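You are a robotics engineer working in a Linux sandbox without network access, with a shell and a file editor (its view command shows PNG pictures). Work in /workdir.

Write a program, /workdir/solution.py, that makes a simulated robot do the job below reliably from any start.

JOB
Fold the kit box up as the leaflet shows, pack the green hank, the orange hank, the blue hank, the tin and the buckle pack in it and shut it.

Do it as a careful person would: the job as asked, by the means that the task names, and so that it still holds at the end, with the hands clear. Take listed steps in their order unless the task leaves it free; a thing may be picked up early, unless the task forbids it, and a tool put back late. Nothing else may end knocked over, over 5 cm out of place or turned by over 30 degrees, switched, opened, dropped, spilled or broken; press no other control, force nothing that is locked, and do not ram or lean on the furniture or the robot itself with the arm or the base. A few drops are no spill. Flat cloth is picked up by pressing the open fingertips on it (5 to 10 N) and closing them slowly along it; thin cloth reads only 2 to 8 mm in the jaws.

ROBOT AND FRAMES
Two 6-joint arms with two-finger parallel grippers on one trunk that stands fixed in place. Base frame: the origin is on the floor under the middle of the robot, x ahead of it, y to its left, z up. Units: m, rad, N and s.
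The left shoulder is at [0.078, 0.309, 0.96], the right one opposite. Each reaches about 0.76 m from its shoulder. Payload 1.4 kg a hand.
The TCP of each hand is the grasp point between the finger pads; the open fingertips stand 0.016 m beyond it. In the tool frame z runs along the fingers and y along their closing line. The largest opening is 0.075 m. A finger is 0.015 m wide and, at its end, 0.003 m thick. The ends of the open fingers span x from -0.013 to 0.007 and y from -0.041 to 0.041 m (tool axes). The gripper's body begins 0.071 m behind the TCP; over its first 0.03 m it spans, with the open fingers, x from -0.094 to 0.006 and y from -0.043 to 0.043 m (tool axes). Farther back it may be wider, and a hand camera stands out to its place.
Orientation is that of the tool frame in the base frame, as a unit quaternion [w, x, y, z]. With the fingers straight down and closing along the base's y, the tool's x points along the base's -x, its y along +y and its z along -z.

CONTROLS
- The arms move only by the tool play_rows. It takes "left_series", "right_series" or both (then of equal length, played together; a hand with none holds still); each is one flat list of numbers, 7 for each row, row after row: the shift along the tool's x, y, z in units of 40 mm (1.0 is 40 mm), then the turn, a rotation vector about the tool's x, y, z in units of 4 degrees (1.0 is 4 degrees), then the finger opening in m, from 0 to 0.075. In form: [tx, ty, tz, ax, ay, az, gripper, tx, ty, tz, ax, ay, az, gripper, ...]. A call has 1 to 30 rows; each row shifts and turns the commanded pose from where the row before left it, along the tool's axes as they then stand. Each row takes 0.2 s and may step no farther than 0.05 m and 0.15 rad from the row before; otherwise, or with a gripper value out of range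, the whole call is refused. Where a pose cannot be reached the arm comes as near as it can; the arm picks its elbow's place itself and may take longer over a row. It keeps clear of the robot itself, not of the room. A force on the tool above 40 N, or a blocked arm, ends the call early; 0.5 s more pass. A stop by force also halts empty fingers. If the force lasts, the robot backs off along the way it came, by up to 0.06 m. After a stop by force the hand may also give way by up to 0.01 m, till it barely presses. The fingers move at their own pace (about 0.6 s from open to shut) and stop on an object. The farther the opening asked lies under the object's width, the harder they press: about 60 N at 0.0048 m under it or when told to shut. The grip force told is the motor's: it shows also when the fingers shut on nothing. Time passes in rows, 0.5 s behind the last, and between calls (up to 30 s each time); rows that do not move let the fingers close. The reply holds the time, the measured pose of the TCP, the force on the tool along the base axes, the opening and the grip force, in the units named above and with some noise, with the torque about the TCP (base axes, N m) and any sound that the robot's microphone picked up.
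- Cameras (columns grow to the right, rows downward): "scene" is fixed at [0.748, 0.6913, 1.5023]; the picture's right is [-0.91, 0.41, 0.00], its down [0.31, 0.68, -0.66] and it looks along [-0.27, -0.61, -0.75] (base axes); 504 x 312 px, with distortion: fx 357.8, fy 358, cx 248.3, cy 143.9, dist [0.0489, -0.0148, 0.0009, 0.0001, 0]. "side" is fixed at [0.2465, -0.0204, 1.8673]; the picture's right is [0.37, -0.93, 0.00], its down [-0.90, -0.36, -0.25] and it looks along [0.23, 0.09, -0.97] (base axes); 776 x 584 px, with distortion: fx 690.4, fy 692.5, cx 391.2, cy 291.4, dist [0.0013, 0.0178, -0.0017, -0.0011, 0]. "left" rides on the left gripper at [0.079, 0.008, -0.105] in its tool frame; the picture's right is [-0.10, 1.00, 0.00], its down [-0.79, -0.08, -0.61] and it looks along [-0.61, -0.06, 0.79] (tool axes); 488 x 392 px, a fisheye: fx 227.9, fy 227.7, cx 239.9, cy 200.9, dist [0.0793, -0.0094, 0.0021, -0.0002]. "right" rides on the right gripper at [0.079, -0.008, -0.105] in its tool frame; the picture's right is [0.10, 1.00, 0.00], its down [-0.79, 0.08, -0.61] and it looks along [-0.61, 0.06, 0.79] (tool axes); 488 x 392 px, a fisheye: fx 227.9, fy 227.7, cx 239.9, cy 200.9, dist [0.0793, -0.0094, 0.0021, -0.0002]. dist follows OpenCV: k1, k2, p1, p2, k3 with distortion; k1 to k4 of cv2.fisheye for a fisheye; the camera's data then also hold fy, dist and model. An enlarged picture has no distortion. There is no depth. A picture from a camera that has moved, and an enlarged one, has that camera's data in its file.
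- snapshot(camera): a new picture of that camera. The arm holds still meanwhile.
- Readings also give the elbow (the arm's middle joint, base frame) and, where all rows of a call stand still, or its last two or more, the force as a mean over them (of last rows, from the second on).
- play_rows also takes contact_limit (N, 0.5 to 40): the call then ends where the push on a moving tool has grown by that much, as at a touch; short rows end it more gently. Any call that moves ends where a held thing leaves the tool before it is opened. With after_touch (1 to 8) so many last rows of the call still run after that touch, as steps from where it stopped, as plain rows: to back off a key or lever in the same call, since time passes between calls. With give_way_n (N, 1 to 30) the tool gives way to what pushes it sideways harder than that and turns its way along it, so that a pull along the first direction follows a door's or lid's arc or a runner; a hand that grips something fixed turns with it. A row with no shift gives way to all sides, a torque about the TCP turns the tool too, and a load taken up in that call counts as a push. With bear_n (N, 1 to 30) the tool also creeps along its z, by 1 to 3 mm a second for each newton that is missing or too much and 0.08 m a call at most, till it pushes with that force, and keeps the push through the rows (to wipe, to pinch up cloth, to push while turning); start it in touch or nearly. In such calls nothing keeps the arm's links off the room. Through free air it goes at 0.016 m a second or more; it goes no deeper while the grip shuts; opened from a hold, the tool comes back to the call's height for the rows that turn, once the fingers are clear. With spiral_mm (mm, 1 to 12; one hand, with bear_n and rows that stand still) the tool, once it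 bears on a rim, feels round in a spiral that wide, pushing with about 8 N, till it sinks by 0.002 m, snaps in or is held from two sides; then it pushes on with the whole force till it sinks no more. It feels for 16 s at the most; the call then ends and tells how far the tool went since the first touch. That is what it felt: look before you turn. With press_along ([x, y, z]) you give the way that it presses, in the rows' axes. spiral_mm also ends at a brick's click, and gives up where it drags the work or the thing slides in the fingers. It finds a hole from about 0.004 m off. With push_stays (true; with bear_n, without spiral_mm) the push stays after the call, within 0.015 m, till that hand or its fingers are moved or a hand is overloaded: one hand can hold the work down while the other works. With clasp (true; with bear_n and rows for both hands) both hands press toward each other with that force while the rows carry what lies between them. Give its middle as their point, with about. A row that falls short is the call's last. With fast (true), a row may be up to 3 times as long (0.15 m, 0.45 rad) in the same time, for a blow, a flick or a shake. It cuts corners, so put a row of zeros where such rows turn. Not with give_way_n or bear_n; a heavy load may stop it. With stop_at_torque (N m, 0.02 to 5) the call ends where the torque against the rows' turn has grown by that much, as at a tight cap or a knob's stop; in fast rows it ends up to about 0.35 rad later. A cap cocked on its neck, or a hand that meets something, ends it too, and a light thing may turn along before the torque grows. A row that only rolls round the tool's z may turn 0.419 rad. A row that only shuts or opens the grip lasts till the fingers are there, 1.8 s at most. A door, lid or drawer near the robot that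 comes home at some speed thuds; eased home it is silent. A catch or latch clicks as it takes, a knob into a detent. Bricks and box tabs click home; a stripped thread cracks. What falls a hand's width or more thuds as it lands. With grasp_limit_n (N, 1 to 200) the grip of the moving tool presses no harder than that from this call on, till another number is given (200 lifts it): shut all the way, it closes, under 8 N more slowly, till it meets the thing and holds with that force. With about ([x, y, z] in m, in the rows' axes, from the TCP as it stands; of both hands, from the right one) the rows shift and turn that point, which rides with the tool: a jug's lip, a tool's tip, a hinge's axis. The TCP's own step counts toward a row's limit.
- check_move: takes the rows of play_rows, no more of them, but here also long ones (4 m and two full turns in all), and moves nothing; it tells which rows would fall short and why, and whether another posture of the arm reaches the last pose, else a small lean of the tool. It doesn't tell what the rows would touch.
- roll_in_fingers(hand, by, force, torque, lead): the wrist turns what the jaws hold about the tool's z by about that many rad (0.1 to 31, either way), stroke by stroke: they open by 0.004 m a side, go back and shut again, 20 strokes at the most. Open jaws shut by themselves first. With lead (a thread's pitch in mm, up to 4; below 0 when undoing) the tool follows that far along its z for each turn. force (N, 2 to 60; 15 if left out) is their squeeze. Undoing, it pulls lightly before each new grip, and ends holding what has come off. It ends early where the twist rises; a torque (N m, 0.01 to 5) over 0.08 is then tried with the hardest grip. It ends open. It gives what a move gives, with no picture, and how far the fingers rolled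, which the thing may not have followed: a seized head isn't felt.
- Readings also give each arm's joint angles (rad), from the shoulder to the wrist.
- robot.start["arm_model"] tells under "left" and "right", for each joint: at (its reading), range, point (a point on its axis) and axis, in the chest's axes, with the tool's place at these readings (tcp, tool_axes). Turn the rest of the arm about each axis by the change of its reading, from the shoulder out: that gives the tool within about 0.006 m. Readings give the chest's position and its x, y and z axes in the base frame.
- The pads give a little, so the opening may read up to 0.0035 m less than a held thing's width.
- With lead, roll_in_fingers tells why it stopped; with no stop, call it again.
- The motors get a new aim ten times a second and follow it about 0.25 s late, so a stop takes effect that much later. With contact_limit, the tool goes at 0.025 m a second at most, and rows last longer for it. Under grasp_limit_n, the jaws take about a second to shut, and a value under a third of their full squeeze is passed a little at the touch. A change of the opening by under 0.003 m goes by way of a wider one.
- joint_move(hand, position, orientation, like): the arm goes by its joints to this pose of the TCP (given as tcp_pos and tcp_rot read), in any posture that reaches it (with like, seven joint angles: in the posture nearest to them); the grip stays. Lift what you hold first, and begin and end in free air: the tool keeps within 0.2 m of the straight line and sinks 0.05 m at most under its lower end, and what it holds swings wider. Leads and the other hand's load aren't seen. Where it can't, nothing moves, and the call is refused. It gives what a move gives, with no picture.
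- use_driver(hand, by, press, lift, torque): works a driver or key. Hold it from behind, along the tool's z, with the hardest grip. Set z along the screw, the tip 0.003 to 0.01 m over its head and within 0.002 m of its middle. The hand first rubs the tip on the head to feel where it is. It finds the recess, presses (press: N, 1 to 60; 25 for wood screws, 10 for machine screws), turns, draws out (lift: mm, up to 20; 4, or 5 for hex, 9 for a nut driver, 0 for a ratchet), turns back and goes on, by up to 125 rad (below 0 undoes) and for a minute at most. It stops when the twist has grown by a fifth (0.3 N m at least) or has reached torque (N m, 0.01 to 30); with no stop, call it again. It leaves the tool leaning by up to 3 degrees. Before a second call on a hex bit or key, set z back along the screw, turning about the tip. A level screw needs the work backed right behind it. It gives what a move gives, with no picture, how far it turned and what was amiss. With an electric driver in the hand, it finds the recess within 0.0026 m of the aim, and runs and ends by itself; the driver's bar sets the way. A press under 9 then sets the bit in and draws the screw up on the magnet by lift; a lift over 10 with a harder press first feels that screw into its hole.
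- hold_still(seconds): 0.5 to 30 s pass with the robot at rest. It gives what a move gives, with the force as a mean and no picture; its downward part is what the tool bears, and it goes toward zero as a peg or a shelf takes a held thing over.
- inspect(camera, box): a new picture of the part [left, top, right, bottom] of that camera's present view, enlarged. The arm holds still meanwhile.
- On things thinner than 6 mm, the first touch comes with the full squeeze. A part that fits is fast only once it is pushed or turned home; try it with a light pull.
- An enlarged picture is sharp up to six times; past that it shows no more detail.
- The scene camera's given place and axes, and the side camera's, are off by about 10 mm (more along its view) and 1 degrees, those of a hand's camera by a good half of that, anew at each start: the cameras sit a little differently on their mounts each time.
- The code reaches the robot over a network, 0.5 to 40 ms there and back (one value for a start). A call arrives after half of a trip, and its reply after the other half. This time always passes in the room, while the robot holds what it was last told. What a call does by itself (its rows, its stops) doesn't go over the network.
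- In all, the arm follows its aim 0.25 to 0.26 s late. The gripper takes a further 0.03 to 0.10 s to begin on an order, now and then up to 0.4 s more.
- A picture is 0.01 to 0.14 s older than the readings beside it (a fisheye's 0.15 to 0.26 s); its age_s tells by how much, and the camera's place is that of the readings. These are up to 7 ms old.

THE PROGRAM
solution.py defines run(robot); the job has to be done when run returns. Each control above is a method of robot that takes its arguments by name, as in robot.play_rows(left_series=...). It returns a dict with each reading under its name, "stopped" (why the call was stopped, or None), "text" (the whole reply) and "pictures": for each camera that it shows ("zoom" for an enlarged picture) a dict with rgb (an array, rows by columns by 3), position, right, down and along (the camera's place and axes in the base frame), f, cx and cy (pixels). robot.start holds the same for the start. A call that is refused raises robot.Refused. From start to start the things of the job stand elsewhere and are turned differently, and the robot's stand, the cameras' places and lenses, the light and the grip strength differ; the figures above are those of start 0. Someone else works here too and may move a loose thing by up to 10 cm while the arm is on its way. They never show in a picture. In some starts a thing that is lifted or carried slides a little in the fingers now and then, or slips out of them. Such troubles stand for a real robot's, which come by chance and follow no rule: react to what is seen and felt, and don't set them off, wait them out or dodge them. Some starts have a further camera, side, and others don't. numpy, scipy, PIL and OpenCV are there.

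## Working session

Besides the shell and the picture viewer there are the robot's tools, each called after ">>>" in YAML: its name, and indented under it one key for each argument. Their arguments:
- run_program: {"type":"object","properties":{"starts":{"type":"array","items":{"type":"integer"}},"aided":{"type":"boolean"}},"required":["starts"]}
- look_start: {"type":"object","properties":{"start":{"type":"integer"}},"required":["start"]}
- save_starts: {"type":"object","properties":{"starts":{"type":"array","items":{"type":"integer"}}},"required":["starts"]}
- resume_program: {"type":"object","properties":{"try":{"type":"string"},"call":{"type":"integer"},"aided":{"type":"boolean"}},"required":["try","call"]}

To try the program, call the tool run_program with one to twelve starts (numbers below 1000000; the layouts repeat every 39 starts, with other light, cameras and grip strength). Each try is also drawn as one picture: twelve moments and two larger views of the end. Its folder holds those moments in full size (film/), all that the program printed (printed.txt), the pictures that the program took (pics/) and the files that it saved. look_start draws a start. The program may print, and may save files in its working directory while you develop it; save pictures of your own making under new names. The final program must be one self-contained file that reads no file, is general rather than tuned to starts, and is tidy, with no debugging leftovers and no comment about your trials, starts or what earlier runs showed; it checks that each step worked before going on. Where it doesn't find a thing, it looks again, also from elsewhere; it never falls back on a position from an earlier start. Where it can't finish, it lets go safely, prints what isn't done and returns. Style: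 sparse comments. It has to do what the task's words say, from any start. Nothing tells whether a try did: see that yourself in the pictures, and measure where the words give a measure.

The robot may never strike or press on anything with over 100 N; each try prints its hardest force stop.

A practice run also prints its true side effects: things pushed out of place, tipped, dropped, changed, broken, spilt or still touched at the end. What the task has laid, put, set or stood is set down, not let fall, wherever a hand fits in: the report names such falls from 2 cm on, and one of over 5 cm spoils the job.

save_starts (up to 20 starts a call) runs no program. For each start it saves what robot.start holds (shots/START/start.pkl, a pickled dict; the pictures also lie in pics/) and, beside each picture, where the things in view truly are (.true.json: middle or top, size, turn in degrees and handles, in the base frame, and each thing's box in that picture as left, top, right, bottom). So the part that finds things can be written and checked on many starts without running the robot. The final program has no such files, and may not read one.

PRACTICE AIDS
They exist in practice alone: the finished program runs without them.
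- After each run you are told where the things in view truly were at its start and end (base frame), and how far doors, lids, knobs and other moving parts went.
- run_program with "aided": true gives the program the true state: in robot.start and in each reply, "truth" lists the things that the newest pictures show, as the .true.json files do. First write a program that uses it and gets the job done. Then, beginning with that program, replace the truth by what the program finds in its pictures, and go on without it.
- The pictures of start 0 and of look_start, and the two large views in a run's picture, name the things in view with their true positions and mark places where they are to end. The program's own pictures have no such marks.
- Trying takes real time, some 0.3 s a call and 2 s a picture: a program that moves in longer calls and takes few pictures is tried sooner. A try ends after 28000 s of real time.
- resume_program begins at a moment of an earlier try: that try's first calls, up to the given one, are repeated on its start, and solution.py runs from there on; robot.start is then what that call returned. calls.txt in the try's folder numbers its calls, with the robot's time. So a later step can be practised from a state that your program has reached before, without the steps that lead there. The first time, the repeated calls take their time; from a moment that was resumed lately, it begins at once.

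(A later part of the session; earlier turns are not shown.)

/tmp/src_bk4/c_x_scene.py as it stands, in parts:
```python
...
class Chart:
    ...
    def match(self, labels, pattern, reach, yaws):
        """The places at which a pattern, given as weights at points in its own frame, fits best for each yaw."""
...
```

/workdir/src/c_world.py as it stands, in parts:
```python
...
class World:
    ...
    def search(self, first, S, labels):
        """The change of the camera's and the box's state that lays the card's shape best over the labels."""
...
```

View /workdir/pics/a.png

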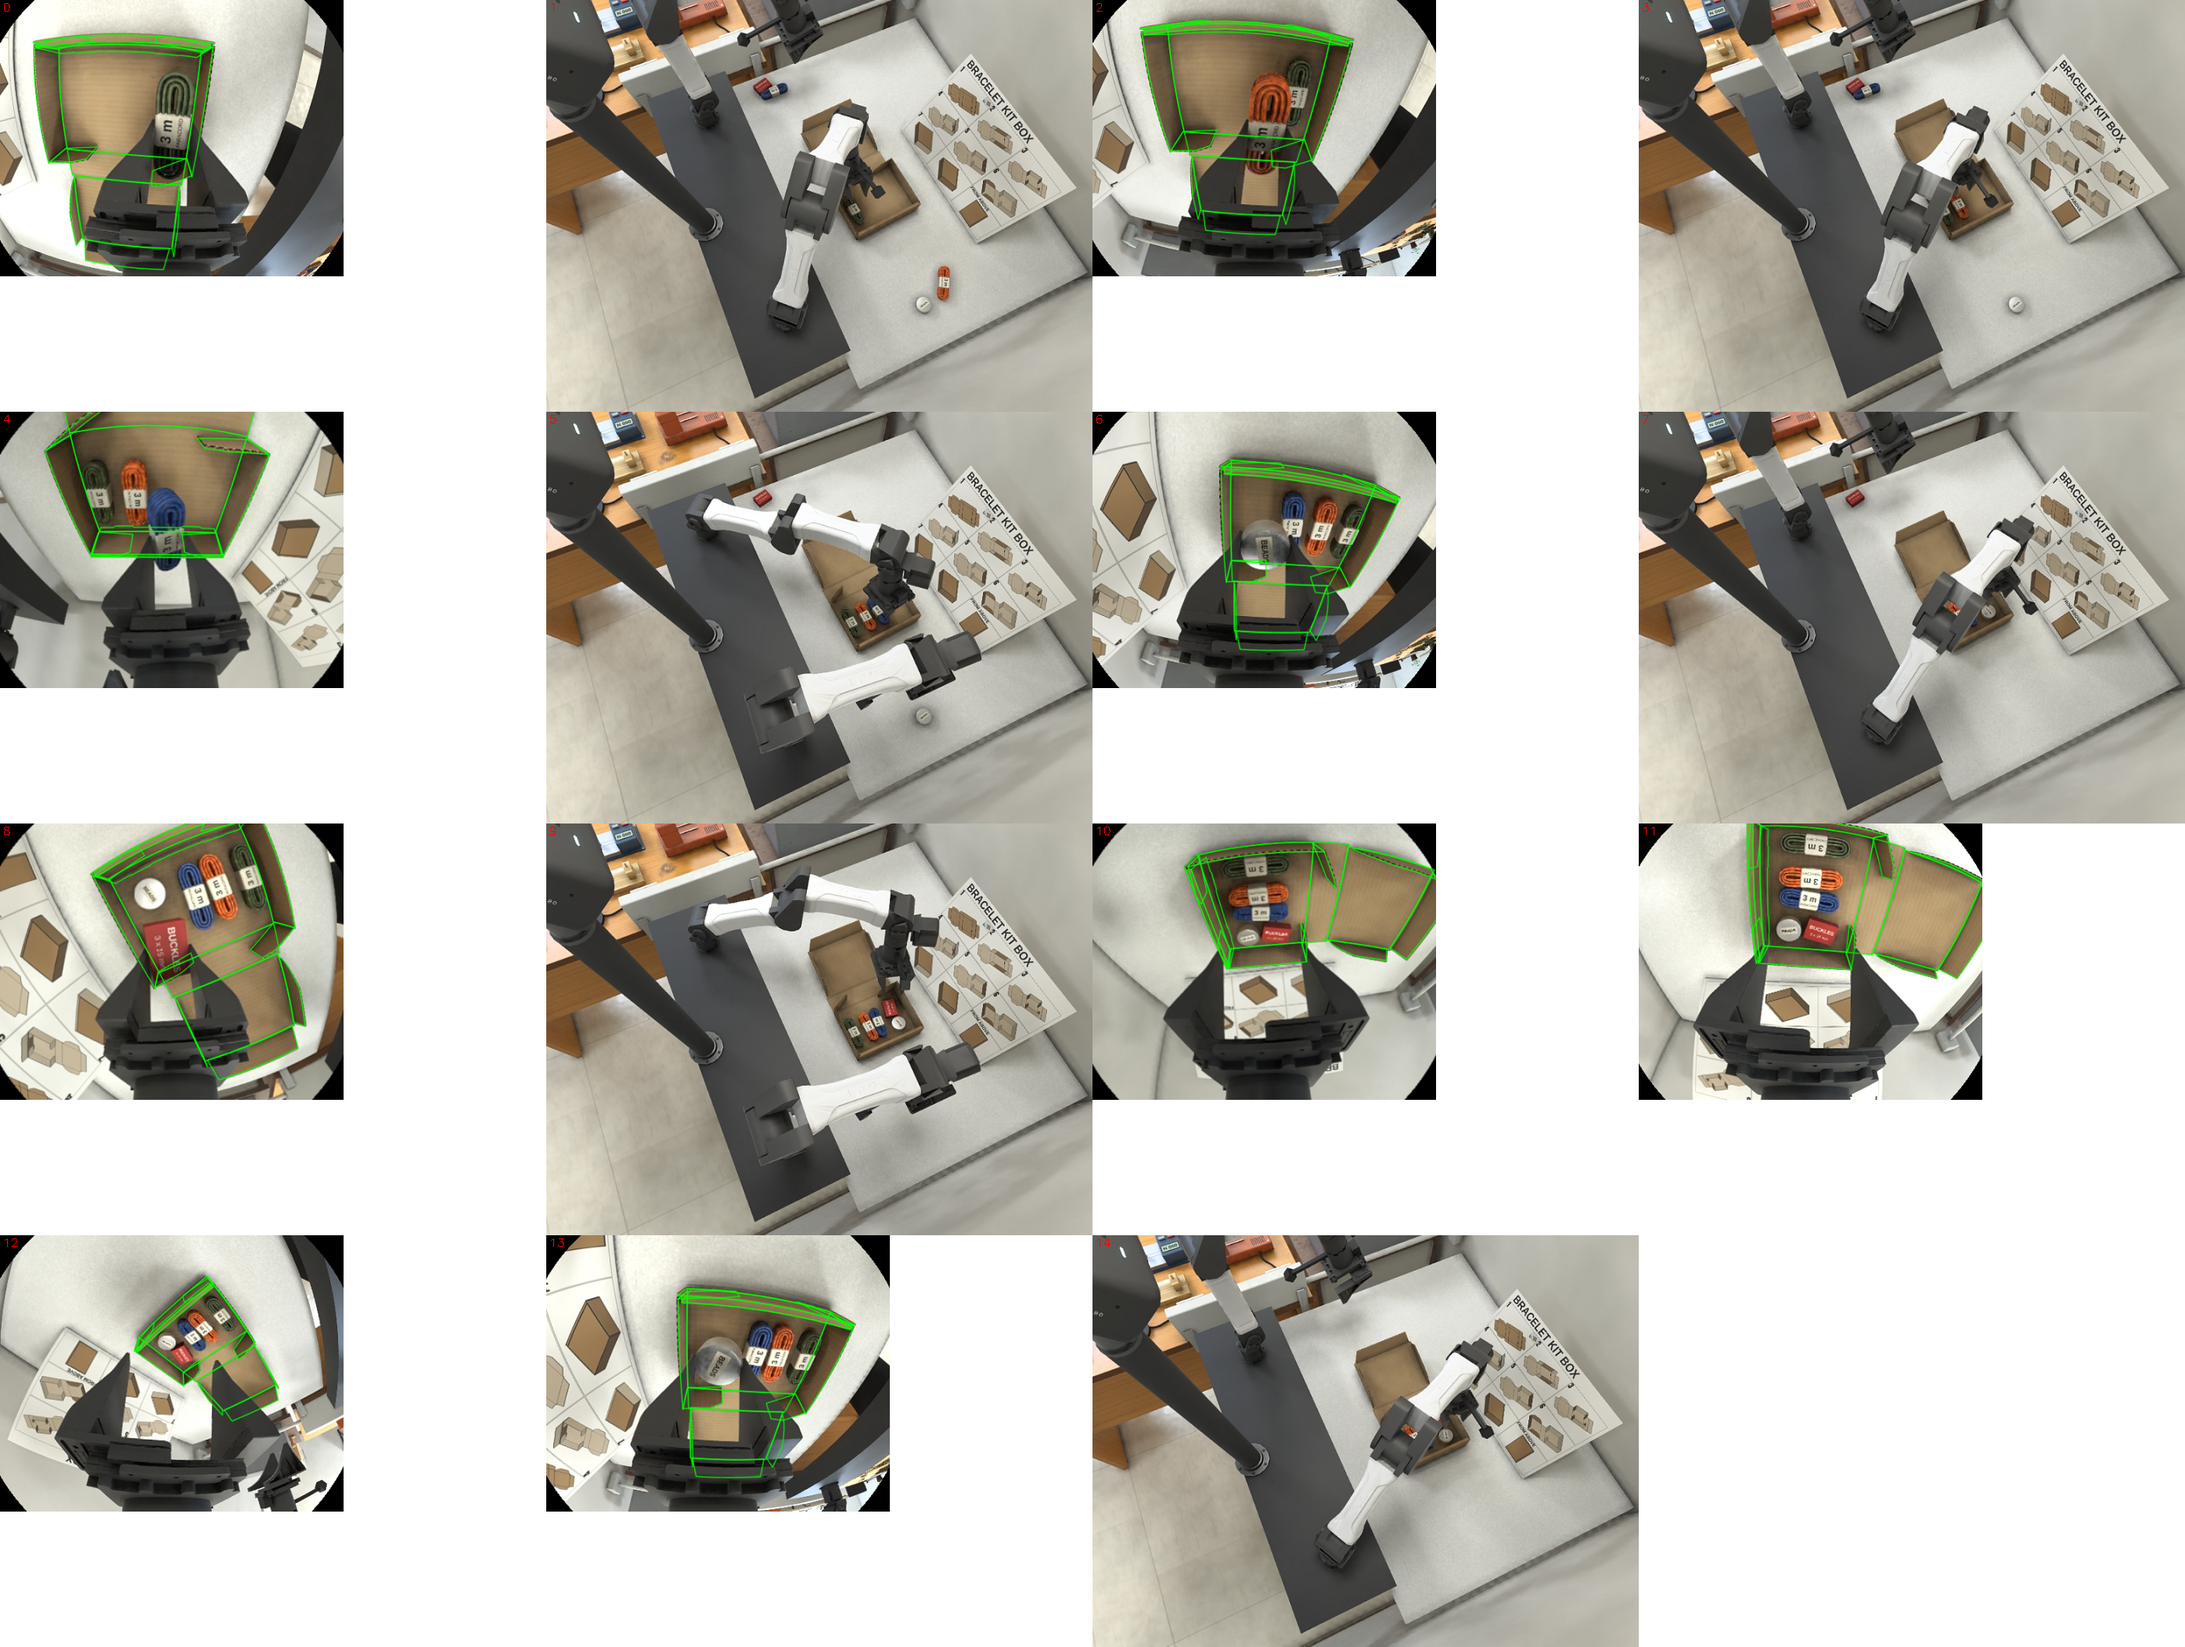

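```bash
cd /workdir; python3 dev/cl.py 092_start17/ 570 630 | cut -c1-250; python3 dev/cl.py 092_start17/ 150 170 | cut -c1-250;  python3 dev/cl.py 092_start17/ 458 490 | cut -c1-420; grep WHY runs/092_start17/log.txt runs/092_start6/log.txt | cut -c1-600
```

```text
/workdir/runs/092_start17/
570 after L tip 0 341 59 miss -1 -1 -1 F 6 -1 -2 w 0.0 g 0 {flap=57} @417,-0.089,1,0
570 KEEP flap L tip 0 341 59 miss -1 -1 -1 F 6 -1 -2 w 0.0 g 0 R tip -6 158 -2 miss 5 1 5 F -1 -0 18 w 0.0 g 10 {} @417,-0.089,1,0
raise left (-1, 1, -25)
588 up L tip -99 156 141 miss 5 -39 3 F -3 9 -6 w 2.6 g 29 R tip -2 -21 12 miss 3 2 -9 F 1 -3 25 w 0.0 g 10 {Lw=91 I=95 lid=40} @417,-0.091,2,13
 look 109 left 0.85 {B=3 lid=8} [409 -88 3]
raise left (-1, 1, -25)
601 up L tip -98 154 140 miss 4 -37 5 F -3 9 -7 w 2.2 g 33 R tip -4 -24 10 miss 4 2 -7 F -1 -3 25 w 0.0 g 10 {lid=47} @416,-0.092,2,11
WHY ['', 'stopped in row 5 (right hand): the force on the tool passed its limit at 40 N ']
stopped 
602 stop L tip -95 191 96 miss 0 -0 -0 F -1 2 0 w 40.3 g 0 R tip -3 -22 4 miss 0 -0 0 F 2 0 1 w 0.0 g 0 {} @415,-0.091,2,0
 look 111 left 0.85 {B=9 lid=2 Lw=92 Rw=76} [408 -91 3]
 look 112 right 0.86 {Rw=78} [407 -92 2]
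 look 113 left 0.89 {B=4 lid=10 flap=56 Rw=86} [407 -93 2]
raise left (-1, 1, -25)
627 up L tip -99 154 140 miss 2 -37 4 F -3 9 -6 w 2.1 g 34 R tip -4 -22 11 miss 4 1 -8 F -3 -3 26 w 0.1 g 11 {} @416,-0.094,3,12
 look 114 left 0.97 {B=2 lid=13 Lfe=91 Rw=101} [408 -93 3]
629 KEEP raised L tip -95 205 148 miss 0 -0 -1 F -0 -0 -2 w 40.3 g 0 R tip -6 -22 2 miss 6 1 1 F -0 -1 21 w 0.1 g 11 {} @415,-0.094,3,0
pack green hank right 1.96 (0, 1, 15, 0, 0, -12) 0.13 ((-66, 0), 90, 1, np.int64(15), 0)
spot green hank 0.92 [ 0.245 -0.465] 57
/workdir/runs/092_start17/
155 slid R tip 119 1 32 miss 2 2 1 F -8 -2 -0 w 2.3 g 34 {} @415,-0.08,3,0
158 placed R tip 104 -19 83 miss 0 1 2 F -0 1 -2 w 40.1 g 0 {} @415,-0.08,3,0
 stroke left side flip 1 lean 0 tilt 34 along 0 pin 17.1 shut 12.8
164 gripped R tip -122 2 2 miss 4 -2 2 F -2 1 24 w 65.8 g 14 {} @414,-0.08,3,0
WHY ['', 'stopped in row 10 (right hand): the force on the tool passed its limit at 40 N ']
stopped 
167 stop L tip -59 402 212 miss -0 0 0 F -0 0 -0 w 0.0 g 40 R tip -118 -0 23 miss -0 -0 0 F 1 1 0 w 51.3 g 0 {Ls=26} @422,-0.079,3,0
 look 30 right 0.98 {Ls=25} [415 -77 3]
/workdir/runs/092_start17/
458 after L tip -128 227 82 miss -1 -1 -0 F 0 -1 -2 w 0.0 g 0 {Lw=101} @417,-0.083,1,0
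458 KEEP left wing L tip -128 227 82 miss -1 -1 -0 F 0 -1 -2 w 0.0 g 0 R tip 11 160 -1 miss 5 0 4 F -1 -0 20 w 0.0 g 0 {} @417,-0.083,1,0
 look 89 left 0.99 {Lw=101} [411 -84 1]
 stroke right wing flip -1 lean 0 tilt 34 along 1 pin 23.0 shut 17.3
465 gripped L tip 105 252 -6 miss 3 -3 8 F 6 -1 20 w 65.2 g 15 {} @418,-0.087,1,0
 look 90 left 1.00 {Rw=10} [411 -81 1]
471 after L tip 108 249 82 miss 2 -3 1 F 0 -1 -1 w 75.0 g 0 {Rw=8} @417,-0.084,1,0
 stroke right wing flip -1 lean 0 tilt 48 along 0 pin 23.5 shut 17.5
477 gripped L tip 104 228 -4 miss 3 -1 6 F 3 -0 20 w 67.0 g 16 {} @417,-0.084,1,0
 look 92 left 1.00 {Rw=25} [411 -79 1]
484 after L tip 107 223 82 miss 1 1 0 F -5 1 -0 w 74.9 g 0 {Rw=25} @417,-0.082,1,0
WHY ['right hand out of reach, approached as far as the arm can: row 10 (row 10: the arm would meet the other arm; short by 0.008 m and 0.017 rad)', '']
TROUBLE raise the right wing an arm fell short of its aim
WHY ['right hand out of reach, approached as far as the arm can: row 5 (row 5: the arm would meet the other arm; short by 0.006 m and 0.0 rad)', '']
 look 93 right 0.97 {T=87 Lbe=92} [409 -81 1]
 look 94 right 0.94 {Lbe=63} [409 -81 1]
overfold right wing 172 left 0.81 1 [ 0.259 -0.  -0.966] 1
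runs/092_start17/log.txt:WHY ['stops so far: 1, the hardest at 40 N', 'stopped in row 10 (right hand): the force on the tool passed its limit at 40 N (the readings are from after the stop); the commanded pose is now the measured one']
runs/092_start17/log.txt:WHY ['right hand out of reach, approached as far as the arm can: row 10 (row 10: the arm would meet the other arm; short by 0.008 m and 0.017 rad)', 'stops so far: 1, the hardest at 40 N']
runs/092_start17/log.txt:WHY ['right hand out of reach, approached as far as the arm can: row 5 (row 5: the arm would meet the other arm; short by 0.006 m and 0.0 rad)', 'stops so far: 1, the hardest at 40 N']
runs/092_start17/log.txt:WHY ['stops so far: 2, the hardest at 40 N', 'stopped in row 5 (right hand): the force on the tool passed its limit at 40 N (the readings are from after the stop); the commanded pose is now the measured one']
runs/092_start6/log.txt:WHY ['stops so far: 1, the hardest at 40 N', 'stopped in row 10 (right hand): the force on the tool passed its limit at 40 N (the readings are from after the stop); the commanded pose is now the measured one']
runs/092_start6/log.txt:WHY ['stops so far: 2, the hardest at 40 N', 'stopped in row 1 (left hand): the force on the tool passed its limit at 40 N (the readings are from after the stop); the commanded pose is now the measured one']
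runs/092_start6/log.txt:WHY ['stops so far: 3, the hardest at 40 N', 'stopped in row 14 (left hand): the force on the tool passed its limit at 40 N (the readings are from after the stop); the commanded pose is now the measured one']
runs/092_start6/log.txt:WHY ['stops so far: 4, the hardest at 40 N', 'stopped in row 5 (right hand): the force on the tool passed its limit at 40 N (the readings are from after the stop); the commanded pose is now the measured one']
runs/092_start6/log.txt:WHY ['stops so far: 5, the hardest at 40 N', 'stopped in row 13 (right hand): the force on the tool passed its limit at 40 N (the readings are from after the stop); the commanded pose is now the measured one']
runs/092_start6/log.txt:WHY ["right hand out of reach, approached as far as the arm can: row 12 (row 12: the arm would meet the robot's body; short by 0.007 m and 0.087 rad)", 'stops so far: 5, the hardest at 40 N']
runs/092_start6/log.txt:WHY ['left hand out of reach, approached as far as the arm can: row 9 (row 9: the arm would meet the other arm; short by 0.038 m and 0.105 rad)', 'stops so far: 5, the hardest at 40 N']
runs/092_start6/log.txt:WHY ["right hand out of reach, approached as far as the arm can: row 11 (row 11: the arm would meet the robot's body; short by 0.006 m and 0.052 rad)", 'stops so far: 5, the hardest at 40 N']
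runs/092_start6/log.txt:WHY ['left hand out of reach, approached as far as the arm can: row 9 (row 9: the arm would meet the other arm; short by 0.004 m and 0.0 rad)', 'stops so far: 5, the hardest at 40 N']
runs/092_start6/log.txt:WHY ['stops so far: 5, the hardest at 40 N', 'stopped in row 16 (right hand): the held thing left the tool; the commanded pose is now the measured one']
```

```bash
cd /workdir; python3 dev/cl.py 092_start6/ 346 457 '^keep|WHY|^stopped' | cut -c1-200 | sed -e 's/ [LR] tip [-0-9 ]* miss [-0-9 ]* F [-0-9 ]* w [0-9.]* g [0-9]* \([LR] tip\)/ .. \1/'; python3 dev/cl.py 092_start36/ 369 475 '^keep|WHY|^stopped' | cut -c1-200
```

```text
/workdir/runs/092_start6/
346 lifted L tip 40 -150 118 miss 0 1 -1 F 2 1 -2 w 49.8 g 0 {I=12 T=18 F=40} @375,0.04,167,0
346 KEEP lifted .. R tip -43 18 3 miss 0 -3 0 F -1 1 22 w 0.0 g 12 {} @375,0.04,167,0
 look 72 left 0.65 {} [371 52 169]
roll left (55, -1, 0, 55) 0.35
361 roll L tip 55 -62 44 miss -0 -6 -8 F 4 -8 10 w 35.5 g 1 {Rfe=102 T=73 I=28 F=91} @374,0.04,167,0
363 pinch L tip 56 -73 37 miss -1 -5 -13 F 2 -3 12 w 13.9 g 56 {Rfe=91 T=99 I=58 Rs=91 Ls=91} @374,0.04,167,0
369 press 28 L tip 64 -71 27 miss -9 -7 -10 F -12 0 29 w 17.7 g 15 {} @374,0.04,167,0
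370 stop .. R tip -2 64 6 miss -0 -0 -0 F -1 -1 0 w 0.0 g 12 {T=95 I=50 F=88} @373,0.041,168,0
decide [(0.63), (0.84)]
 look 73 left 0.88 {F=51 T=29 I=62 Rbe=99} [371 48 169]
380 rolled L tip -14 -114 123 miss 2 -2 1 F 4 -1 0 w 74.8 g 0 {I=33 T=57 F=50 Lfe=89 Rfe=89} @375,0.038,168,0
 look 74 right 0.90 {Ls=91} [371 49 169]
 look 75 left 0.89 {T=36 I=55} [371 48 169]
roll left (55, -1, 0, 55) 0.36
392 roll L tip 58 -70 44 miss -3 3 -8 F -0 -10 14 w 52.0 g 58 {I=112 T=-4 F=67} @374,0.037,168,0
394 pinch L tip 59 -68 39 miss -4 -10 -15 F 3 -4 13 w 52.0 g 59 {Rfe=96 T=3 F=75} @374,0.037,168,0
decide [(0.85)]
 look 76 left 0.88 {F=47 T=12 I=62 Rbe=101} [371 48 169]
399 rolled L tip -11 -111 122 miss -2 -1 2 F 1 -1 1 w 74.9 g 0 {I=61 T=15 F=47 Lfe=95} @375,0.037,168,0
 look 77 left 0.96 {T=14} [371 47 169]
roll left (55, -1, 0, 65) 0.81
405 stop .. R tip 1 65 4 miss -0 -0 0 F 1 1 1 w 0.5 g 12 {T=33 I=68 F=75} @373,0.028,169,0
decide [(0.94)]
 look 78 left 0.97 {F=53 T=7 I=81} [369 35 170]
414 rolled L tip -16 -123 123 miss 2 -1 1 F 9 -3 -1 w 74.4 g 0 {I=64 T=26 F=51} @372,0.025,169,0
 look 80 left 0.72 {T=13 I=76 Rbe=103} [369 38 170]
roll left (55, -1, -15, 55) 0.86
426 roll L tip 56 -67 45 miss -1 -1 -9 F 3 -9 12 w 53.0 g 59 {I=110 T=-6 F=68} @371,0.025,169,0
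428 harder L tip 55 -64 45 miss -0 -3 -9 F 1 -12 17 w 53.0 g 60 {F=70} @371,0.025,169,0
430 pinch L tip 56 -70 38 miss -1 -8 -14 F 1 -3 10 w 53.0 g 59 {Rfe=115 T=8} @371,0.025,169,0
decide [(0.94)]
 look 81 left 0.95 {F=49 T=11 I=62} [368 34 171]
435 rolled L tip -10 -115 124 miss -3 -0 0 F -1 0 2 w 74.7 g 0 {I=63 T=10 F=49} @371,0.025,169,0
roll left (55, -1, -15, 55) 0.83
442 roll L tip 54 -64 35 miss 1 -3 1 F 1 -8 7 w 35.0 g 2 {Rfe=95 T=43 I=84 F=91} @371,0.025,169,0
444 pinch L tip 55 -78 28 miss 0 0 -4 F 4 -0 6 w 8.7 g 57 {Rfe=90 T=70 I=110 Lfe=90} @371,0.025,169,0
448 press 28 L tip 61 -78 21 miss -6 -0 -3 F -3 -0 28 w 9.3 g 9 {} @371,0.025,169,0
451 open L tip 61 -80 20 miss -6 2 -2 F -2 -2 28 w 18.1 g 0 heard: click, click {T=89 I=90} @371,0.025,169,0
decide [(0.88)]
 look 83 left 0.89 {F=88 T=89 I=89 Lfe=89 Rfe=89} [370 36 171]
456 rolled L tip -11 -110 123 miss 0 -0 1 F -5 1 -0 w 75.0 g 0 {} @371,0.025,169,0
456 KEEP tray .. R tip 6 70 1 miss -5 -5 2 F 1 2 22 w 0.0 g 11 {} @371,0.025,169,0
 stroke left wing flip -1 lean 0 tilt 34 along 0 pin 23.0 shut 17.3
/workdir/runs/092_start36/
369 lifted L tip 28 -148 118 miss -2 -2 -0 F 1 2 -2 w 50.5 g 0 {I=8 T=18} @401,0.051,-171,0
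369 KEEP lifted L tip 28 -148 118 miss -2 -2 -0 F 1 2 -2 w 50.5 g 0 R tip 0 16 4 miss 1 -2 -1 F 5 2 22 w 0.1 g 14 {} @401,0.051,-171,0
 look 76 left 0.85 {I=17 Rfe=105} [415 68 191]
roll left (55, -1, 0, 55) 0.07
375 roll L tip 56 -64 48 miss -1 -4 -12 F 3 -14 14 w 36.3 g 2 {Rfe=107 T=70 I=24 F=91} @401,0.051,-171,0
376 harder L tip 56 -62 47 miss -1 -6 -12 F 2 -18 17 w 36.2 g 4 {} @401,0.051,-171,0
379 pinch L tip 56 -75 34 miss -1 -3 -10 F 1 -5 10 w 14.2 g 54 {Rfe=90 T=89 I=74 F=89 Rs=90} @401,0.051,-171,0
384 press 28 L tip 60 -76 29 miss -5 -2 -11 F -9 -2 28 w 15.7 g 13 {} @401,0.051,-171,0
387 open L tip 61 -76 25 miss -6 -2 -7 F -3 -2 28 w 17.9 g 0 {} @401,0.051,-171,0
392 press 28 L tip 61 -76 25 miss -6 -2 -7 F -5 -1 29 w 16.5 g 15 {} @401,0.051,-171,0
394 open L tip 61 -76 25 miss -6 -2 -7 F -4 -1 30 w 17.8 g 0 {} @401,0.051,-171,0
399 press 28 L tip 62 -76 23 miss -7 -2 -5 F -0 -2 29 w 17.0 g 8 {} @401,0.051,-171,0
401 open L tip 61 -75 23 miss -6 -3 -6 F -2 -1 29 w 18.1 g 0 {} @401,0.051,-171,0
406 press 28 L tip 62 -76 23 miss -7 -2 -5 F -0 -2 28 w 17.0 g 20 {} @401,0.051,-171,0
409 open L tip 61 -75 23 miss -6 -3 -5 F -1 -2 28 w 18.4 g 0 {} @401,0.051,-171,0
decide [(0.5), (0.8)]
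 look 77 left 0.83 {F=51 T=33 I=66 Rfe=107} [416 67 191]
417 rolled L tip -10 -106 121 miss -1 -3 3 F 4 -3 -1 w 74.9 g 0 {I=42 T=52 F=50} @401,0.051,-171,0
roll left (55, -1, 0, 55) 0.15
423 roll L tip 57 -70 41 miss -2 2 -5 F 1 -8 11 w 49.4 g 58 {I=120 T=-5 F=68} @402,0.05,-171,0
426 pinch L tip 57 -66 34 miss -2 -12 -10 F 3 -5 8 w 49.8 g 58 {Rfe=101 F=78 Rs=92} @402,0.05,-171,0
decide [(0.95)]
 look 79 left 0.95 {F=47 T=8 I=71 Rs=93} [415 63 192]
430 rolled L tip -13 -108 124 miss -1 -3 -0 F 4 -5 -0 w 74.7 g 0 {I=66 T=13 F=49 Rfe=91} @402,0.05,-171,0
 look 80 left 0.88 {T=11 I=69} [416 63 192]
roll left (55, -1, -15, 55) 0.64
436 roll L tip 56 -69 43 miss -1 2 -8 F 2 -9 14 w 53.0 g 57 {I=106 T=-9 F=70} @403,0.049,-170,0
439 pinch L tip 57 -79 32 miss -2 1 -8 F 2 -5 8 w 53.0 g 58 {Rfe=100 T=14 F=65} @403,0.049,-170,0
decide [(0.95)]
 look 81 left 0.96 {T=9 I=65 Rbe=103} [416 63 192]
444 rolled L tip -14 -105 122 miss 1 -2 1 F 4 -4 -1 w 74.7 g 0 {I=66 T=8 F=48 Rfe=95} @403,0.049,-170,0
roll left (55, -1, 0, 55) 0.15
451 roll L tip 54 -66 33 miss 1 -1 2 F 3 -8 7 w 35.9 g 3 {T=35 I=92 F=91} @403,0.049,-170,0
453 pinch L tip 54 -79 24 miss 1 1 -0 F 1 -2 5 w 8.1 g 57 {Rfe=90 I=122 T=58} @403,0.049,-170,0
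459 press 28 L tip 60 -83 19 miss -5 5 -1 F 4 -3 29 w 9.1 g 16 {I=114 T=66} @403,0.05,-170,0
461 open L tip 61 -84 22 miss -6 6 -4 F 0 -3 30 w 17.6 g 0 {T=70 I=106} @403,0.05,-170,0
466 press 28 L tip 62 -82 22 miss -7 4 -4 F 1 -2 30 w 8.6 g 29 {I=111} @403,0.05,-170,0
469 open L tip 61 -84 20 miss -6 6 -2 F 0 -3 29 w 17.2 g 0 heard: click, click {T=88 I=91} @403,0.05,-170,0
decide [(0.93)]
 look 83 left 0.95 {F=89 T=89 I=89 Lfe=89 Rfe=89} [418 66 192]
474 rolled L tip -9 -103 122 miss 0 -2 2 F -4 4 0 w 74.8 g 0 {} @403,0.05,-170,0
474 KEEP tray L tip -9 -103 122 miss 0 -2 2 F -4 4 0 w 74.8 g 0 R tip 0 17 4 miss 3 -4 -1 F 3 3 22 w 0.1 g 14 {} @403,0.05,-170,0
TROUBLE raise the left wing no way to reach the left wing
slide left 0.17189356706812786 ('right side', 0, -1, 0) [0.41 0.04 3.142]
 look 85 left 0.78 {Rbe=106} [417 65 192]
```

```bash
cd /workdir; cat > /tmp/ti.py <<'E'
import sys,re,glob,ast
for d in sorted(glob.glob('/workdir/runs/'+sys.argv[1]+'*')):
    print(d[14:]); out=[]; cur={}
    for l in open(d+'/log.txt'):
        m=re.match(r'(\d+) (\S+)',l)
        if l.startswith('  stroke wall top') or l.startswith(('roll ','lift ')): out.append('\n   '+l.strip()[:70]+':')
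        if not m: continue
        k=re.search(r'\{[^}]*\}',l)
        if k:
            D=ast.literal_eval(k[0]); s=[D.get(n,'-') for n in('front wall','wall top','inner wall')]
            if m[2] in('pinched','lift','lifted','roll','harder','pinch','rolled') or (m[2]=='after' and 'bent' not in cur) or 'KEEP bent' in l: out.append('%s %s/%s/%s'%(m[2],*s))
        if 'KEEP bent' in l: cur['bent']=1
        if 'KEEP tray' in l: break
    print(' '.join(out))
E
python3 /tmp/ti.py 092; python3 /tmp/ti.py 090
```

```text
092_start1

   stroke wall top flip -1 lean 20 tilt 34 along 0 pin 9.5 shut 7.1: after -/4/5 
   stroke wall top flip -1 lean 20 tilt 48 along -1 pin 10.1 shut 7.6: after -1/6/20 
   stroke wall top flip -1 lean 20 tilt 48 along -1 pin 14.1 shut 10.5: after -1/6/29 KEEP -1/6/29 
   lift right (-25, 1, -15, 52): pinched 2/12/38 lift 82/4/10 lifted 40/7/23 
   roll right (-55, 1, 0, 55) 1.53: roll 91/28/82 pinch 91/51/125 rolled 90/87/92
092_start17

   stroke wall top flip -1 lean 0 tilt 34 along 0 pin 9.5 shut 7.1: after -/4/6 
   stroke wall top flip -1 lean 0 tilt 48 along 0 pin 10.2 shut 7.6: after -1/4/23 
   stroke wall top flip -1 lean 0 tilt 48 along 0 pin 14.7 shut 11.0: after -/7/51 KEEP -/7/51 
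   lift right (-25, 1, -15, 52): pinched -/4/47 lift 75/4/19 lifted 36/4/37 
   roll right (-55, 1, 0, 55) 1.83: roll 91/17/97 pinch 91/45/127 rolled 90/86/93
092_start36

   stroke wall top flip 1 lean -20 tilt 34 along 0 pin 9.5 shut 7.1: after -/5/3 
   stroke wall top flip 1 lean -20 tilt 48 along 0 pin 10.0 shut 7.4: after -/12/7 
   stroke wall top flip 1 lean -20 tilt 48 along 1 pin 12.4 shut 9.2: after -/15/8 
   stroke wall top flip 1 lean -20 tilt 48 along 1 pin 14.1 shut 10.5: after -/17/9 KEEP -/17/9 
   lift left (25, -1, 0, 52): pinched 2/32/17 lift 86/10/2 lifted -/18/8 
   roll left (55, -1, 0, 55) 0.07: roll 91/70/24 harder 91/71/24 pinch 89/89/74 rolled 50/52/42 
   roll left (55, -1, 0, 55) 0.15: roll 68/-5/120 pinch 78/-/119 rolled 49/13/66 
   roll left (55, -1, -15, 55) 0.64: roll 70/-9/106 pinch 65/14/106 rolled 48/8/66 
   roll left (55, -1, 0, 55) 0.15: roll 91/35/92 pinch 90/58/122 rolled 90/88/92
092_start6

   stroke wall top flip 1 lean 0 tilt 34 along 0 pin 9.5 shut 7.1: after -/6/3 
   stroke wall top flip 1 lean 0 tilt 48 along 0 pin 10.2 shut 7.6: after -/11/9 
   stroke wall top flip 1 lean 0 tilt 48 along 0 pin 12.8 shut 9.6: after -/14/11 KEEP -/14/11 
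   lift left (25, -1, 15, 52): pinched -/29/22 lift 82/11/4 lifted 40/18/12 
   roll left (55, -1, 0, 55) 0.35: roll 91/73/28 pinch 90/99/58 rolled 50/57/33 
   roll left (55, -1, 0, 55) 0.36: roll 67/-4/112 pinch 75/3/112 rolled 47/15/61 
   roll left (55, -1, 0, 65) 0.81: rolled 51/26/64 
   roll left (55, -1, -15, 55) 0.86: roll 68/-6/110 harder 70/-7/110 pinch 69/8/110 rolled 49/10/63 
   roll left (55, -1, -15, 55) 0.83: roll 91/43/84 pinch 90/70/110 rolled 90/89/91
090_start1

   stroke wall top flip -1 lean 20 tilt 34 along 0 pin 9.5 shut 7.1: after -/6/4 
   stroke wall top flip -1 lean 20 tilt 48 along -1 pin 10.0 shut 7.5: after -1/8/16 
   stroke wall top flip -1 lean 20 tilt 48 along -1 pin 13.5 shut 10.1: after -1/9/22 KEEP -1/9/22
090_start17

   stroke wall top flip -1 lean 0 tilt 34 along 0 pin 9.5 shut 7.1: after -/6/4 
   stroke wall top flip -1 lean 20 tilt 48 along 1 pin 10.1 shut 7.5: after -1/7/18 
   stroke wall top flip -1 lean 20 tilt 48 along 1 pin 14.0 shut 10.5: after -1/7/28 KEEP -1/7/28 
   lift right (25, 1, 0, 52): pinched -/13/37 lift 81/5/10 lifted 40/9/24 
   roll right (-42, 1, 15, 55) 2.72: roll 91/36/67 harder 91/37/67 pinch 91/48/126 rolled 51/38/70 
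   roll right (-55, 1, 0, 55) 1.27: roll 91/38/70 harder 91/37/68 pinch 87/75/68 rolled 52/40/68 
   roll right (-55, 1, 0, 55) 1.53: rolled 50/40/68 
   roll right (-55, 1, 0, 65) 1.52: roll 91/55/46 harder 91/49/53 pinch 88/36/73 rolled 52/39/70 
   roll right (-55, 1, -15, 55) 1.71: roll 38/32/92 pinch 45/36/89 rolled 45/36/70 
   roll right (-55, 1, -15, 55) 1.85: roll 40/31/95 pinch 25/60/102 rolled 40/40/70 
   roll right (-55, 1, 0, 55) 2.51: roll 45/58/99 pinch 22/41/76 rolled 31/31/58 
   roll right (-55, 1, -28, 55) 2.3: roll 35/56/99 pinch 13/44/84 rolled 22/33/60
090_start36

   stroke wall top flip 1 lean -20 tilt 34 along 0 pin 9.5 shut 7.1: after -/5/4 
   stroke wall top flip 1 lean -20 tilt 48 along 1 pin 10.3 shut 7.7: after -1/10/12 
   stroke wall top flip 1 lean -20 tilt 48 along 1 pin 12.8 shut 9.6: after -1/11/17 KEEP -1/11/17 
   lift left (25, -1, 28, 52): pinched 4/22/26 lift 85/7/5 lifted 42/12/14 
   roll left (55, -1, 0, 55) 1.68: roll 91/57/41 harder 91/57/41 pinch 90/62/118 rolled 51/36/68 
   roll left (55, -1, 0, 65) 1.47: roll 85/46/93 pinch 88/49/107 rolled 51/36/68 
   roll left (55, -1, -15, 55) 1.51: roll 90/44/82 pinch 90/62/117 rolled 90/87/92
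090_start4

   stroke wall top flip -1 lean 20 tilt 34 along 0 pin 9.5 shut 7.1: after -/4/7 
   stroke wall top flip -1 lean 20 tilt 48 along 0 pin 10.4 shut 7.8: after -1/4/22 
   stroke wall top flip -1 lean 20 tilt 48 along 0 pin 14.3 shut 10.7: after -1/5/37 KEEP -1/5/37 
   lift right (0, 1, -28, 52): pinched -/10/42 lift 79/4/15 lifted 38/5/28 
   roll right (-55, 1, 0, 55) 1.92: roll 91/20/91 pinch 91/40/129 rolled 51/23/72 
   roll right (-55, 1, 15, 55) 2.35: roll 69/-6/123 pinch 76/-6/122 rolled 51/5/72 
   roll right (-55, 1, 0, 65) 2.37: roll 91/17/103 pinch 91/54/124 rolled 52/31/73 
   roll right (-55, 1, -15, 55) 2.66: roll 67/-4/121 pinch 78/-3/122 rolled 52/9/73 
   roll right (-66, 1, 0, 55) 3.36: roll 91/23/98 pinch 91/56/123 rolled 90/86/94
```

```bash
cd /workdir; for d in runs/092_* runs/090_* runs/085_*; do echo $d; sed -n '1,/KEEP bent/p' $d/log.txt | grep -E "gripped|after" | python3 -c "
import sys,re,ast
for l in sys.stdin:
    k=re.search(r'\{[^}]*\}',l); D=ast.literal_eval(k[0]) if k else {}
    if 'gripped' in l:
        m=re.search(r'(\w) tip (\S+) (\S+) (\S+) \| miss (\S+) (\S+) (\S+).*w (\S+) g (\S+)',l); print('  ',m[1],'x',m[2],'f1 %.1f f2 %.1f'%(float(m[3])+float(m[8])/2,float(m[3])-float(m[8])/2),'z',m[4],'miss',m[5],m[6],m[7],'g',m[9],end=' ')
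    else: print('->',D.get('wall top'),D.get('inner wall'),end=' |')
print()"; done
```

```text
runs/092_start1
   R x -6 f1 -128.6 f2 -193.4 z -4 miss 6 2 5 g 16 -> 4 5 |   R x -29 f1 -126.7 f2 -189.3 z -3 miss 7 0 6 g 12 -> 6 20 |   R x -30 f1 -120.2 f2 -185.8 z -1 miss 8 -2 5 g 10 -> 6 29 |
runs/092_start17
   R x -1 f1 -127.5 f2 -194.4 z -1 miss 1 2 3 g 11 -> 4 6 |   R x -2 f1 -124.4 f2 -189.6 z -1 miss 2 -1 4 g 15 -> 4 23 |   R x -2 f1 -118.1 f2 -185.9 z 1 miss 2 -2 3 g 15 -> 7 51 |
runs/092_start36
   L x 4 f1 -127.2 f2 -192.8 z -1 miss -4 1 3 g 11 -> 5 3 |   L x 5 f1 -122.6 f2 -189.4 z -2 miss -5 -2 4 g 12 -> 12 7 |   L x 26 f1 -119.6 f2 -186.4 z -1 miss -4 -4 5 g 10 -> 15 8 |   L x 26 f1 -116.2 f2 -183.8 z -1 miss -4 -4 5 g 9 -> 17 9 |
runs/092_start6
   L x 3 f1 -129.0 f2 -195.0 z -2 miss -3 3 3 g 10 -> 6 3 |   L x 3 f1 -125.5 f2 -190.6 z -1 miss -3 0 4 g 14 -> 11 9 |   L x 2 f1 -122.2 f2 -189.8 z 1 miss -2 0 4 g 8 -> 14 11 |
runs/090_start1
   R x -6 f1 -128.2 f2 -193.8 z -4 miss 6 2 5 g 10 -> 6 4 |   R x -30 f1 -126.0 f2 -189.9 z -4 miss 8 -1 6 g 8 -> 8 16 |   R x -29 f1 -121.3 f2 -186.7 z -2 miss 7 -2 6 g 11 -> 9 22 |
runs/090_start17
   R x -1 f1 -127.8 f2 -194.2 z -1 miss 1 2 3 g 9 -> 6 4 |   R x 14 f1 -123.3 f2 -188.7 z -1 miss 8 -2 4 g 15 -> 7 18 |   R x 13 f1 -118.3 f2 -185.7 z -0 miss 9 -3 5 g 12 -> 7 28 |
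runs/090_start36
   L x 4 f1 -126.4 f2 -191.6 z -2 miss -4 0 3 g 10 -> 5 4 |   L x 26 f1 -123.0 f2 -188.9 z -2 miss -4 -2 4 g 12 -> 10 12 |   L x 25 f1 -118.3 f2 -185.7 z -1 miss -3 -4 5 g 11 -> 11 17 |
runs/090_start4
   R x -7 f1 -127.6 f2 -192.4 z -3 miss 7 2 4 g 13 -> 4 7 |   R x -6 f1 -120.2 f2 -187.8 z -2 miss 6 -4 5 g 10 -> 4 22 |   R x -6 f1 -117.8 f2 -184.2 z -1 miss 6 -3 5 g 13 -> 5 37 |
runs/085_start1
   R x -7 f1 -129.3 f2 -194.7 z -4 miss 7 3 5 g 9 -> 5 4 |   R x -30 f1 -125.8 f2 -190.2 z -3 miss 8 -1 6 g 11 -> 10 10 |   R x -29 f1 -121.1 f2 -186.9 z -1 miss 7 -1 6 g 11 -> 13 13 |
runs/085_start17
   R x -2 f1 -127.7 f2 -194.3 z -1 miss 2 2 3 g 11 -> 4 6 |   R x -2 f1 -124.0 f2 -190.0 z -1 miss 2 -1 4 g 15 -> 4 22 |   R x -2 f1 -118.2 f2 -185.8 z 1 miss 2 -2 3 g 12 -> 8 51 |
runs/085_start36
   L x 5 f1 -126.5 f2 -191.5 z -2 miss -5 0 4 g 10 -> 4 4 |   L x 6 f1 -120.9 f2 -189.1 z -2 miss -6 -3 5 g 13 -> 12 9 |   L x 26 f1 -120.3 f2 -185.7 z -0 miss -4 -3 5 g 11 -> 14 11 |   L x 26 f1 -116.1 f2 -183.9 z -1 miss -4 -4 5 g 9 -> 15 12 |
runs/085_start4
   R x -8 f1 -128.6 f2 -193.4 z -3 miss 8 2 4 g 13 -> 4 7 |   R x -6 f1 -120.3 f2 -187.7 z -2 miss 6 -4 5 g 9 -> 5 22 |   R x -7 f1 -118.3 f2 -183.7 z -1 miss 7 -3 5 g 13 -> 5 43 |
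```

```bash
cd /workdir; python3 dev/cl.py 092_start36/ 474 600 '^keep|WHY|^stopped|look' | cut -c1-150;  python3 dev/cl.py 092_start6/ 456 693 '^keep|^stopped|look' | cut -c1-170
```

```text
/workdir/runs/092_start36/
474 rolled L tip -9 -103 122 miss 0 -2 2 F -4 4 0 w 74.8 g 0 {} @403,0.05,-170,0
474 KEEP tray L tip -9 -103 122 miss 0 -2 2 F -4 4 0 w 74.8 g 0 R tip 0 17 4 miss 3 -4 -1 F 3 3 22 w 0.1 g 14 {} @403,0.05,-170,0
TROUBLE raise the left wing no way to reach the left wing
slide left 0.17189356706812786 ('right side', 0, -1, 0) [0.41 0.04 3.142]
485 slid L tip 112 1 31 miss -2 0 2 F -3 5 -1 w 2.2 g 37 {Lfe=90} @395,0.027,178,0
487 placed L tip 95 3 86 miss 2 -1 2 F -0 0 -2 w 40.2 g 0 {} @395,0.026,178,0
 stroke left wing flip -1 lean 0 tilt 34 along 0 pin 23.0 shut 17.3
495 gripped R tip -109 226 2 miss 1 1 -0 F -2 0 23 w 72.7 g 10 {} @395,0.027,178,0
501 after R tip -104 227 88 miss 1 0 -5 F 1 1 -2 w 74.8 g 0 {} @398,0.027,178,0
 stroke left wing flip -1 lean 20 tilt 34 along 0 pin 23.0 shut 17.2
508 gripped R tip -110 229 5 miss 2 -2 -3 F -2 0 25 w 71.6 g 14 {} @399,0.027,178,0
515 after R tip -102 232 86 miss -1 -2 -3 F 1 -0 -2 w 75.1 g 0 {} @403,0.027,178,0
 stroke left wing flip 1 lean 0 tilt 34 along 0 pin 23.0 shut 17.2
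523 gripped R tip -109 230 3 miss 1 -3 -1 F 1 -1 24 w 70.0 g 16 {Lw=2} @404,0.027,178,0
530 after R tip -107 225 85 miss 2 1 -3 F 1 1 -2 w 75.1 g 0 {Lw=10} @407,0.026,179,0
slide right 0.47004252613694464 ('right side', 0, 1, 0) [0.41 0.04 3.142]
539 slid R tip 112 -0 31 miss -1 -1 2 F -3 -4 -2 w 1.9 g 36 {} @396,0.022,177,0
541 placed R tip 99 -2 88 miss -2 0 0 F -1 1 -2 w 40.5 g 0 {} @396,0.022,177,0
 stroke left wing flip -1 lean 0 tilt 41 along 0 pin 23.6 shut 17.6
549 gripped R tip -108 229 3 miss 1 -2 -0 F 0 1 22 w 70.4 g 8 {Lw=12} @396,0.022,177,0
555 after R tip -106 228 84 miss 0 -2 -2 F 1 -1 -2 w 74.8 g 0 {Lw=14} @398,0.023,178,0
 stroke left wing flip -1 lean 20 tilt 48 along 0 pin 23.9 shut 17.9
561 gripped R tip -107 230 6 miss -0 -3 -2 F 1 1 24 w 68.2 g 10 {} @398,0.023,178,0
567 after R tip -97 230 80 miss -3 1 3 F 2 1 -1 w 75.0 g 0 {Lw=22} @408,0.023,178,0
slide right 0.5005955012118288 ('right side', 35, 1, 0) [0.41 0.04 3.142]
575 slid R tip 113 34 31 miss -1 -1 2 F -4 -3 -2 w 2.4 g 35 {} @397,0.023,177,0
578 placed R tip 99 32 88 miss 0 2 -0 F -0 1 -1 w 40.2 g 0 {} @397,0.023,177,0
overfold left wing 172 right 0.93 1 [ 0.259 -0.  -0.966] 1
595 over 169 L tip 31 158 -2 miss -5 1 5 F -1 0 19 w 0.0 g 5 R tip -68 250 7 miss 4 -1 3 F -3 1 7 w 0.2 g 5 {Lw=172} @397,0.024,177,0
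598 after R tip -127 248 81 miss -2 -0 0 F 0 1 -2 w 0.2 g 5 {Lw=101} @397,0.024,177,0
598 KEEP left wing L tip 29 158 -2 miss -5 1 5 F 1 -1 20 w 0.0 g 6 R tip -127 248 81 miss -2 -0 0 F 0 1 -2 w 0.2 g 5 {} @397,0.024,177,0
 stroke right wing flip 1 lean 0 tilt 34 along -1 pin 23.0 shut 17.3
/workdir/runs/092_start6/
456 rolled L tip -11 -110 123 miss 0 -0 1 F -5 1 -0 w 75.0 g 0 {} @371,0.025,169,0
456 KEEP tray L tip -11 -110 123 miss 0 -0 1 F -5 1 -0 w 75.0 g 0 R tip 6 70 1 miss -5 -5 2 F 1 2 22 w 0.0 g 11 {} @371,0.025,169,0
 stroke left wing flip -1 lean 0 tilt 34 along 0 pin 23.0 shut 17.3
463 gripped R tip -127 224 15 miss 19 3 -13 F 5 3 26 w 47.7 g 0 {} @368,0.024,169,0
WHY ['', 'stopped in row 5 (right hand): the force on the tool passed its limit at 40 N ']
464 stop L tip 81 -275 215 miss 0 0 -0 F -0 0 -1 w 75.0 g 0 R tip -116 226 9 miss -0 -0 -0 F 1 2 2 w 33.0 g 0 {} @368,0.024,169,0
472 after R tip -119 222 21 miss -1 2 4 F -3 -2 -0 w 53.3 g 0 {} @366,0.027,169,0
 stroke left wing flip -1 lean 20 tilt 34 along 0 pin 23.0 shut 17.2
478 gripped R tip -107 228 1 miss -1 -1 1 F -3 -0 22 w 67.0 g 15 {} @368,0.026,169,0
484 after R tip -106 228 84 miss 0 -0 -1 F -1 0 -1 w 74.8 g 0 {Lw=7} @368,0.025,169,0
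WHY ['', 'stopped in row 13 (right hand): the force on the tool passed its limit at 40 N ']
489 stop L tip 77 -276 213 miss 0 -0 0 F 1 -1 -0 w 75.0 g 0 R tip -109 230 5 miss -0 -0 0 F -1 -2 0 w 72.3 g 0 {} @369,0.024,169,0
496 after R tip -107 224 25 miss -4 -0 6 F 3 1 0 w 74.8 g 0 {} @369,0.024,169,0
 stroke left wing flip 1 lean 0 tilt 41 along 1 pin 23.4 shut 17.4
505 gripped R tip -106 249 0 miss -1 -0 2 F -3 0 21 w 68.7 g 15 {} @369,0.024,169,0
511 after R tip -108 248 83 miss -0 1 -1 F 0 -1 -2 w 74.9 g 0 {Lw=22} @369,0.023,169,0
overfold left wing 172 right 0.54 1 [ 0. 0. -1.] 1
528 over 170 L tip 26 158 -1 miss -7 2 4 F 0 1 21 w 0.0 g 29 R tip -67 250 7 miss 2 -1 3 F -4 1 10 w 0.0 g 0 {Lw=172} @37,0.023,169,0
531 after R tip -122 248 79 miss -1 0 2 F 1 -0 -1 w 0.0 g 0 {Lw=101} @37,0.023,169,0
531 KEEP left wing L tip 27 157 -1 miss -7 2 4 F -0 1 20 w 0.0 g 29 R tip -122 248 79 miss -1 0 2 F 1 -0 -1 w 0.0 g 0 {} @37,0.023,169,0
TROUBLE raise the right wing no way to reach the right wing
slide right 0.18515437239357418 ('right side', 0, 1, 0) [0.395 0.04 2.985]
543 slid R tip 75 -10 32 miss -3 -1 1 F 3 5 0 w 2.2 g 37 {} @397,0.028,170,0
545 placed R tip 100 -1 87 miss -1 0 1 F 2 0 -2 w 39.9 g 0 {} @397,0.028,170,0
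 stroke right wing flip 1 lean 20 tilt 34 along 0 pin 23.0 shut 17.3
552 gripped R tip 112 225 1 miss -4 2 1 F 5 1 27 w 67.8 g 15 {} @395,0.029,170,0
558 after R tip 105 229 84 miss -1 -0 -1 F -2 -3 -1 w 74.9 g 0 {Rw=18} @393,0.03,169,0
 stroke right wing flip 1 lean 0 tilt 48 along -1 pin 25.0 shut 18.7
564 gripped R tip 109 205 3 miss -3 -0 1 F 1 0 23 w 67.0 g 16 {} @392,0.03,169,0
570 after R tip 118 203 84 miss 1 2 -2 F -3 -1 -0 w 74.6 g 0 {Rw=27} @399,0.033,171,0
WHY ["right hand out of reach, approached as far as the arm can: row 12 (row 12: the arm would meet the robot's body; short by 0.007 m and 0.087 rad)", '']
TROUBLE raise the right wing an arm fell short of its aim
WHY ['left hand out of reach, approached as far as the arm can: row 9 (row 9: the arm would meet the other arm; short by 0.038 m and 0.105 rad)', '']
TROUBLE raise the right wing an arm fell short of its aim
WHY ["right hand out of reach, approached as far as the arm can: row 11 (row 11: the arm would meet the robot's body; short by 0.006 m and 0.052 rad)", '']
TROUBLE raise the right wing an arm fell short of its aim
WHY ['left hand out of reach, approached as far as the arm can: row 9 (row 9: the arm would meet the other arm; short by 0.004 m and 0.0 rad)', '']
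TROUBLE raise the right wing an arm fell short of its aim
overfold right wing 172 right 2.78 1 [-0.5  0.  -0.866] 1
674 over 179 L tip 46 157 -2 miss -5 4 5 F -1 1 19 w 0.0 g 0 R tip 53 251 2 miss 14 -2 7 F 2 -0 6 w 0.0 g 29 {Rw=36} @398,0.034,172,0
677 after R tip 132 249 80 miss 1 0 0 F -0 0 -2 w 0.0 g 29 {} @398,0.034,172,0
overfold right wing 176 right 3.17 1 [-0.259 0.  -0.966] 1
690 over 171 L tip 47 158 -2 miss -5 4 5 F -1 -0 18 w 0.0 g 0 R tip 64 250 6 miss 3 -1 1 F 4 -0 13 w 0.0 g 29 {Rw=172} @397,0.034,172,0
692 after R tip 125 249 79 miss 0 -0 -0 F -0 0 -2 w 0.0 g 29 {Rw=101} @397,0.034,172,0
692 KEEP right wing L tip 48 157 -2 miss -5 4 5 F -0 -0 18 w 0.0 g 0 R tip 125 249 79 miss 0 -0 -0 F -0 0 -2 w 0.0 g 29 {} @397,0.034,172,0
 stroke flap flip -1 lean 0 tilt 34 along 0 pin 22.6 shut 16.9
```

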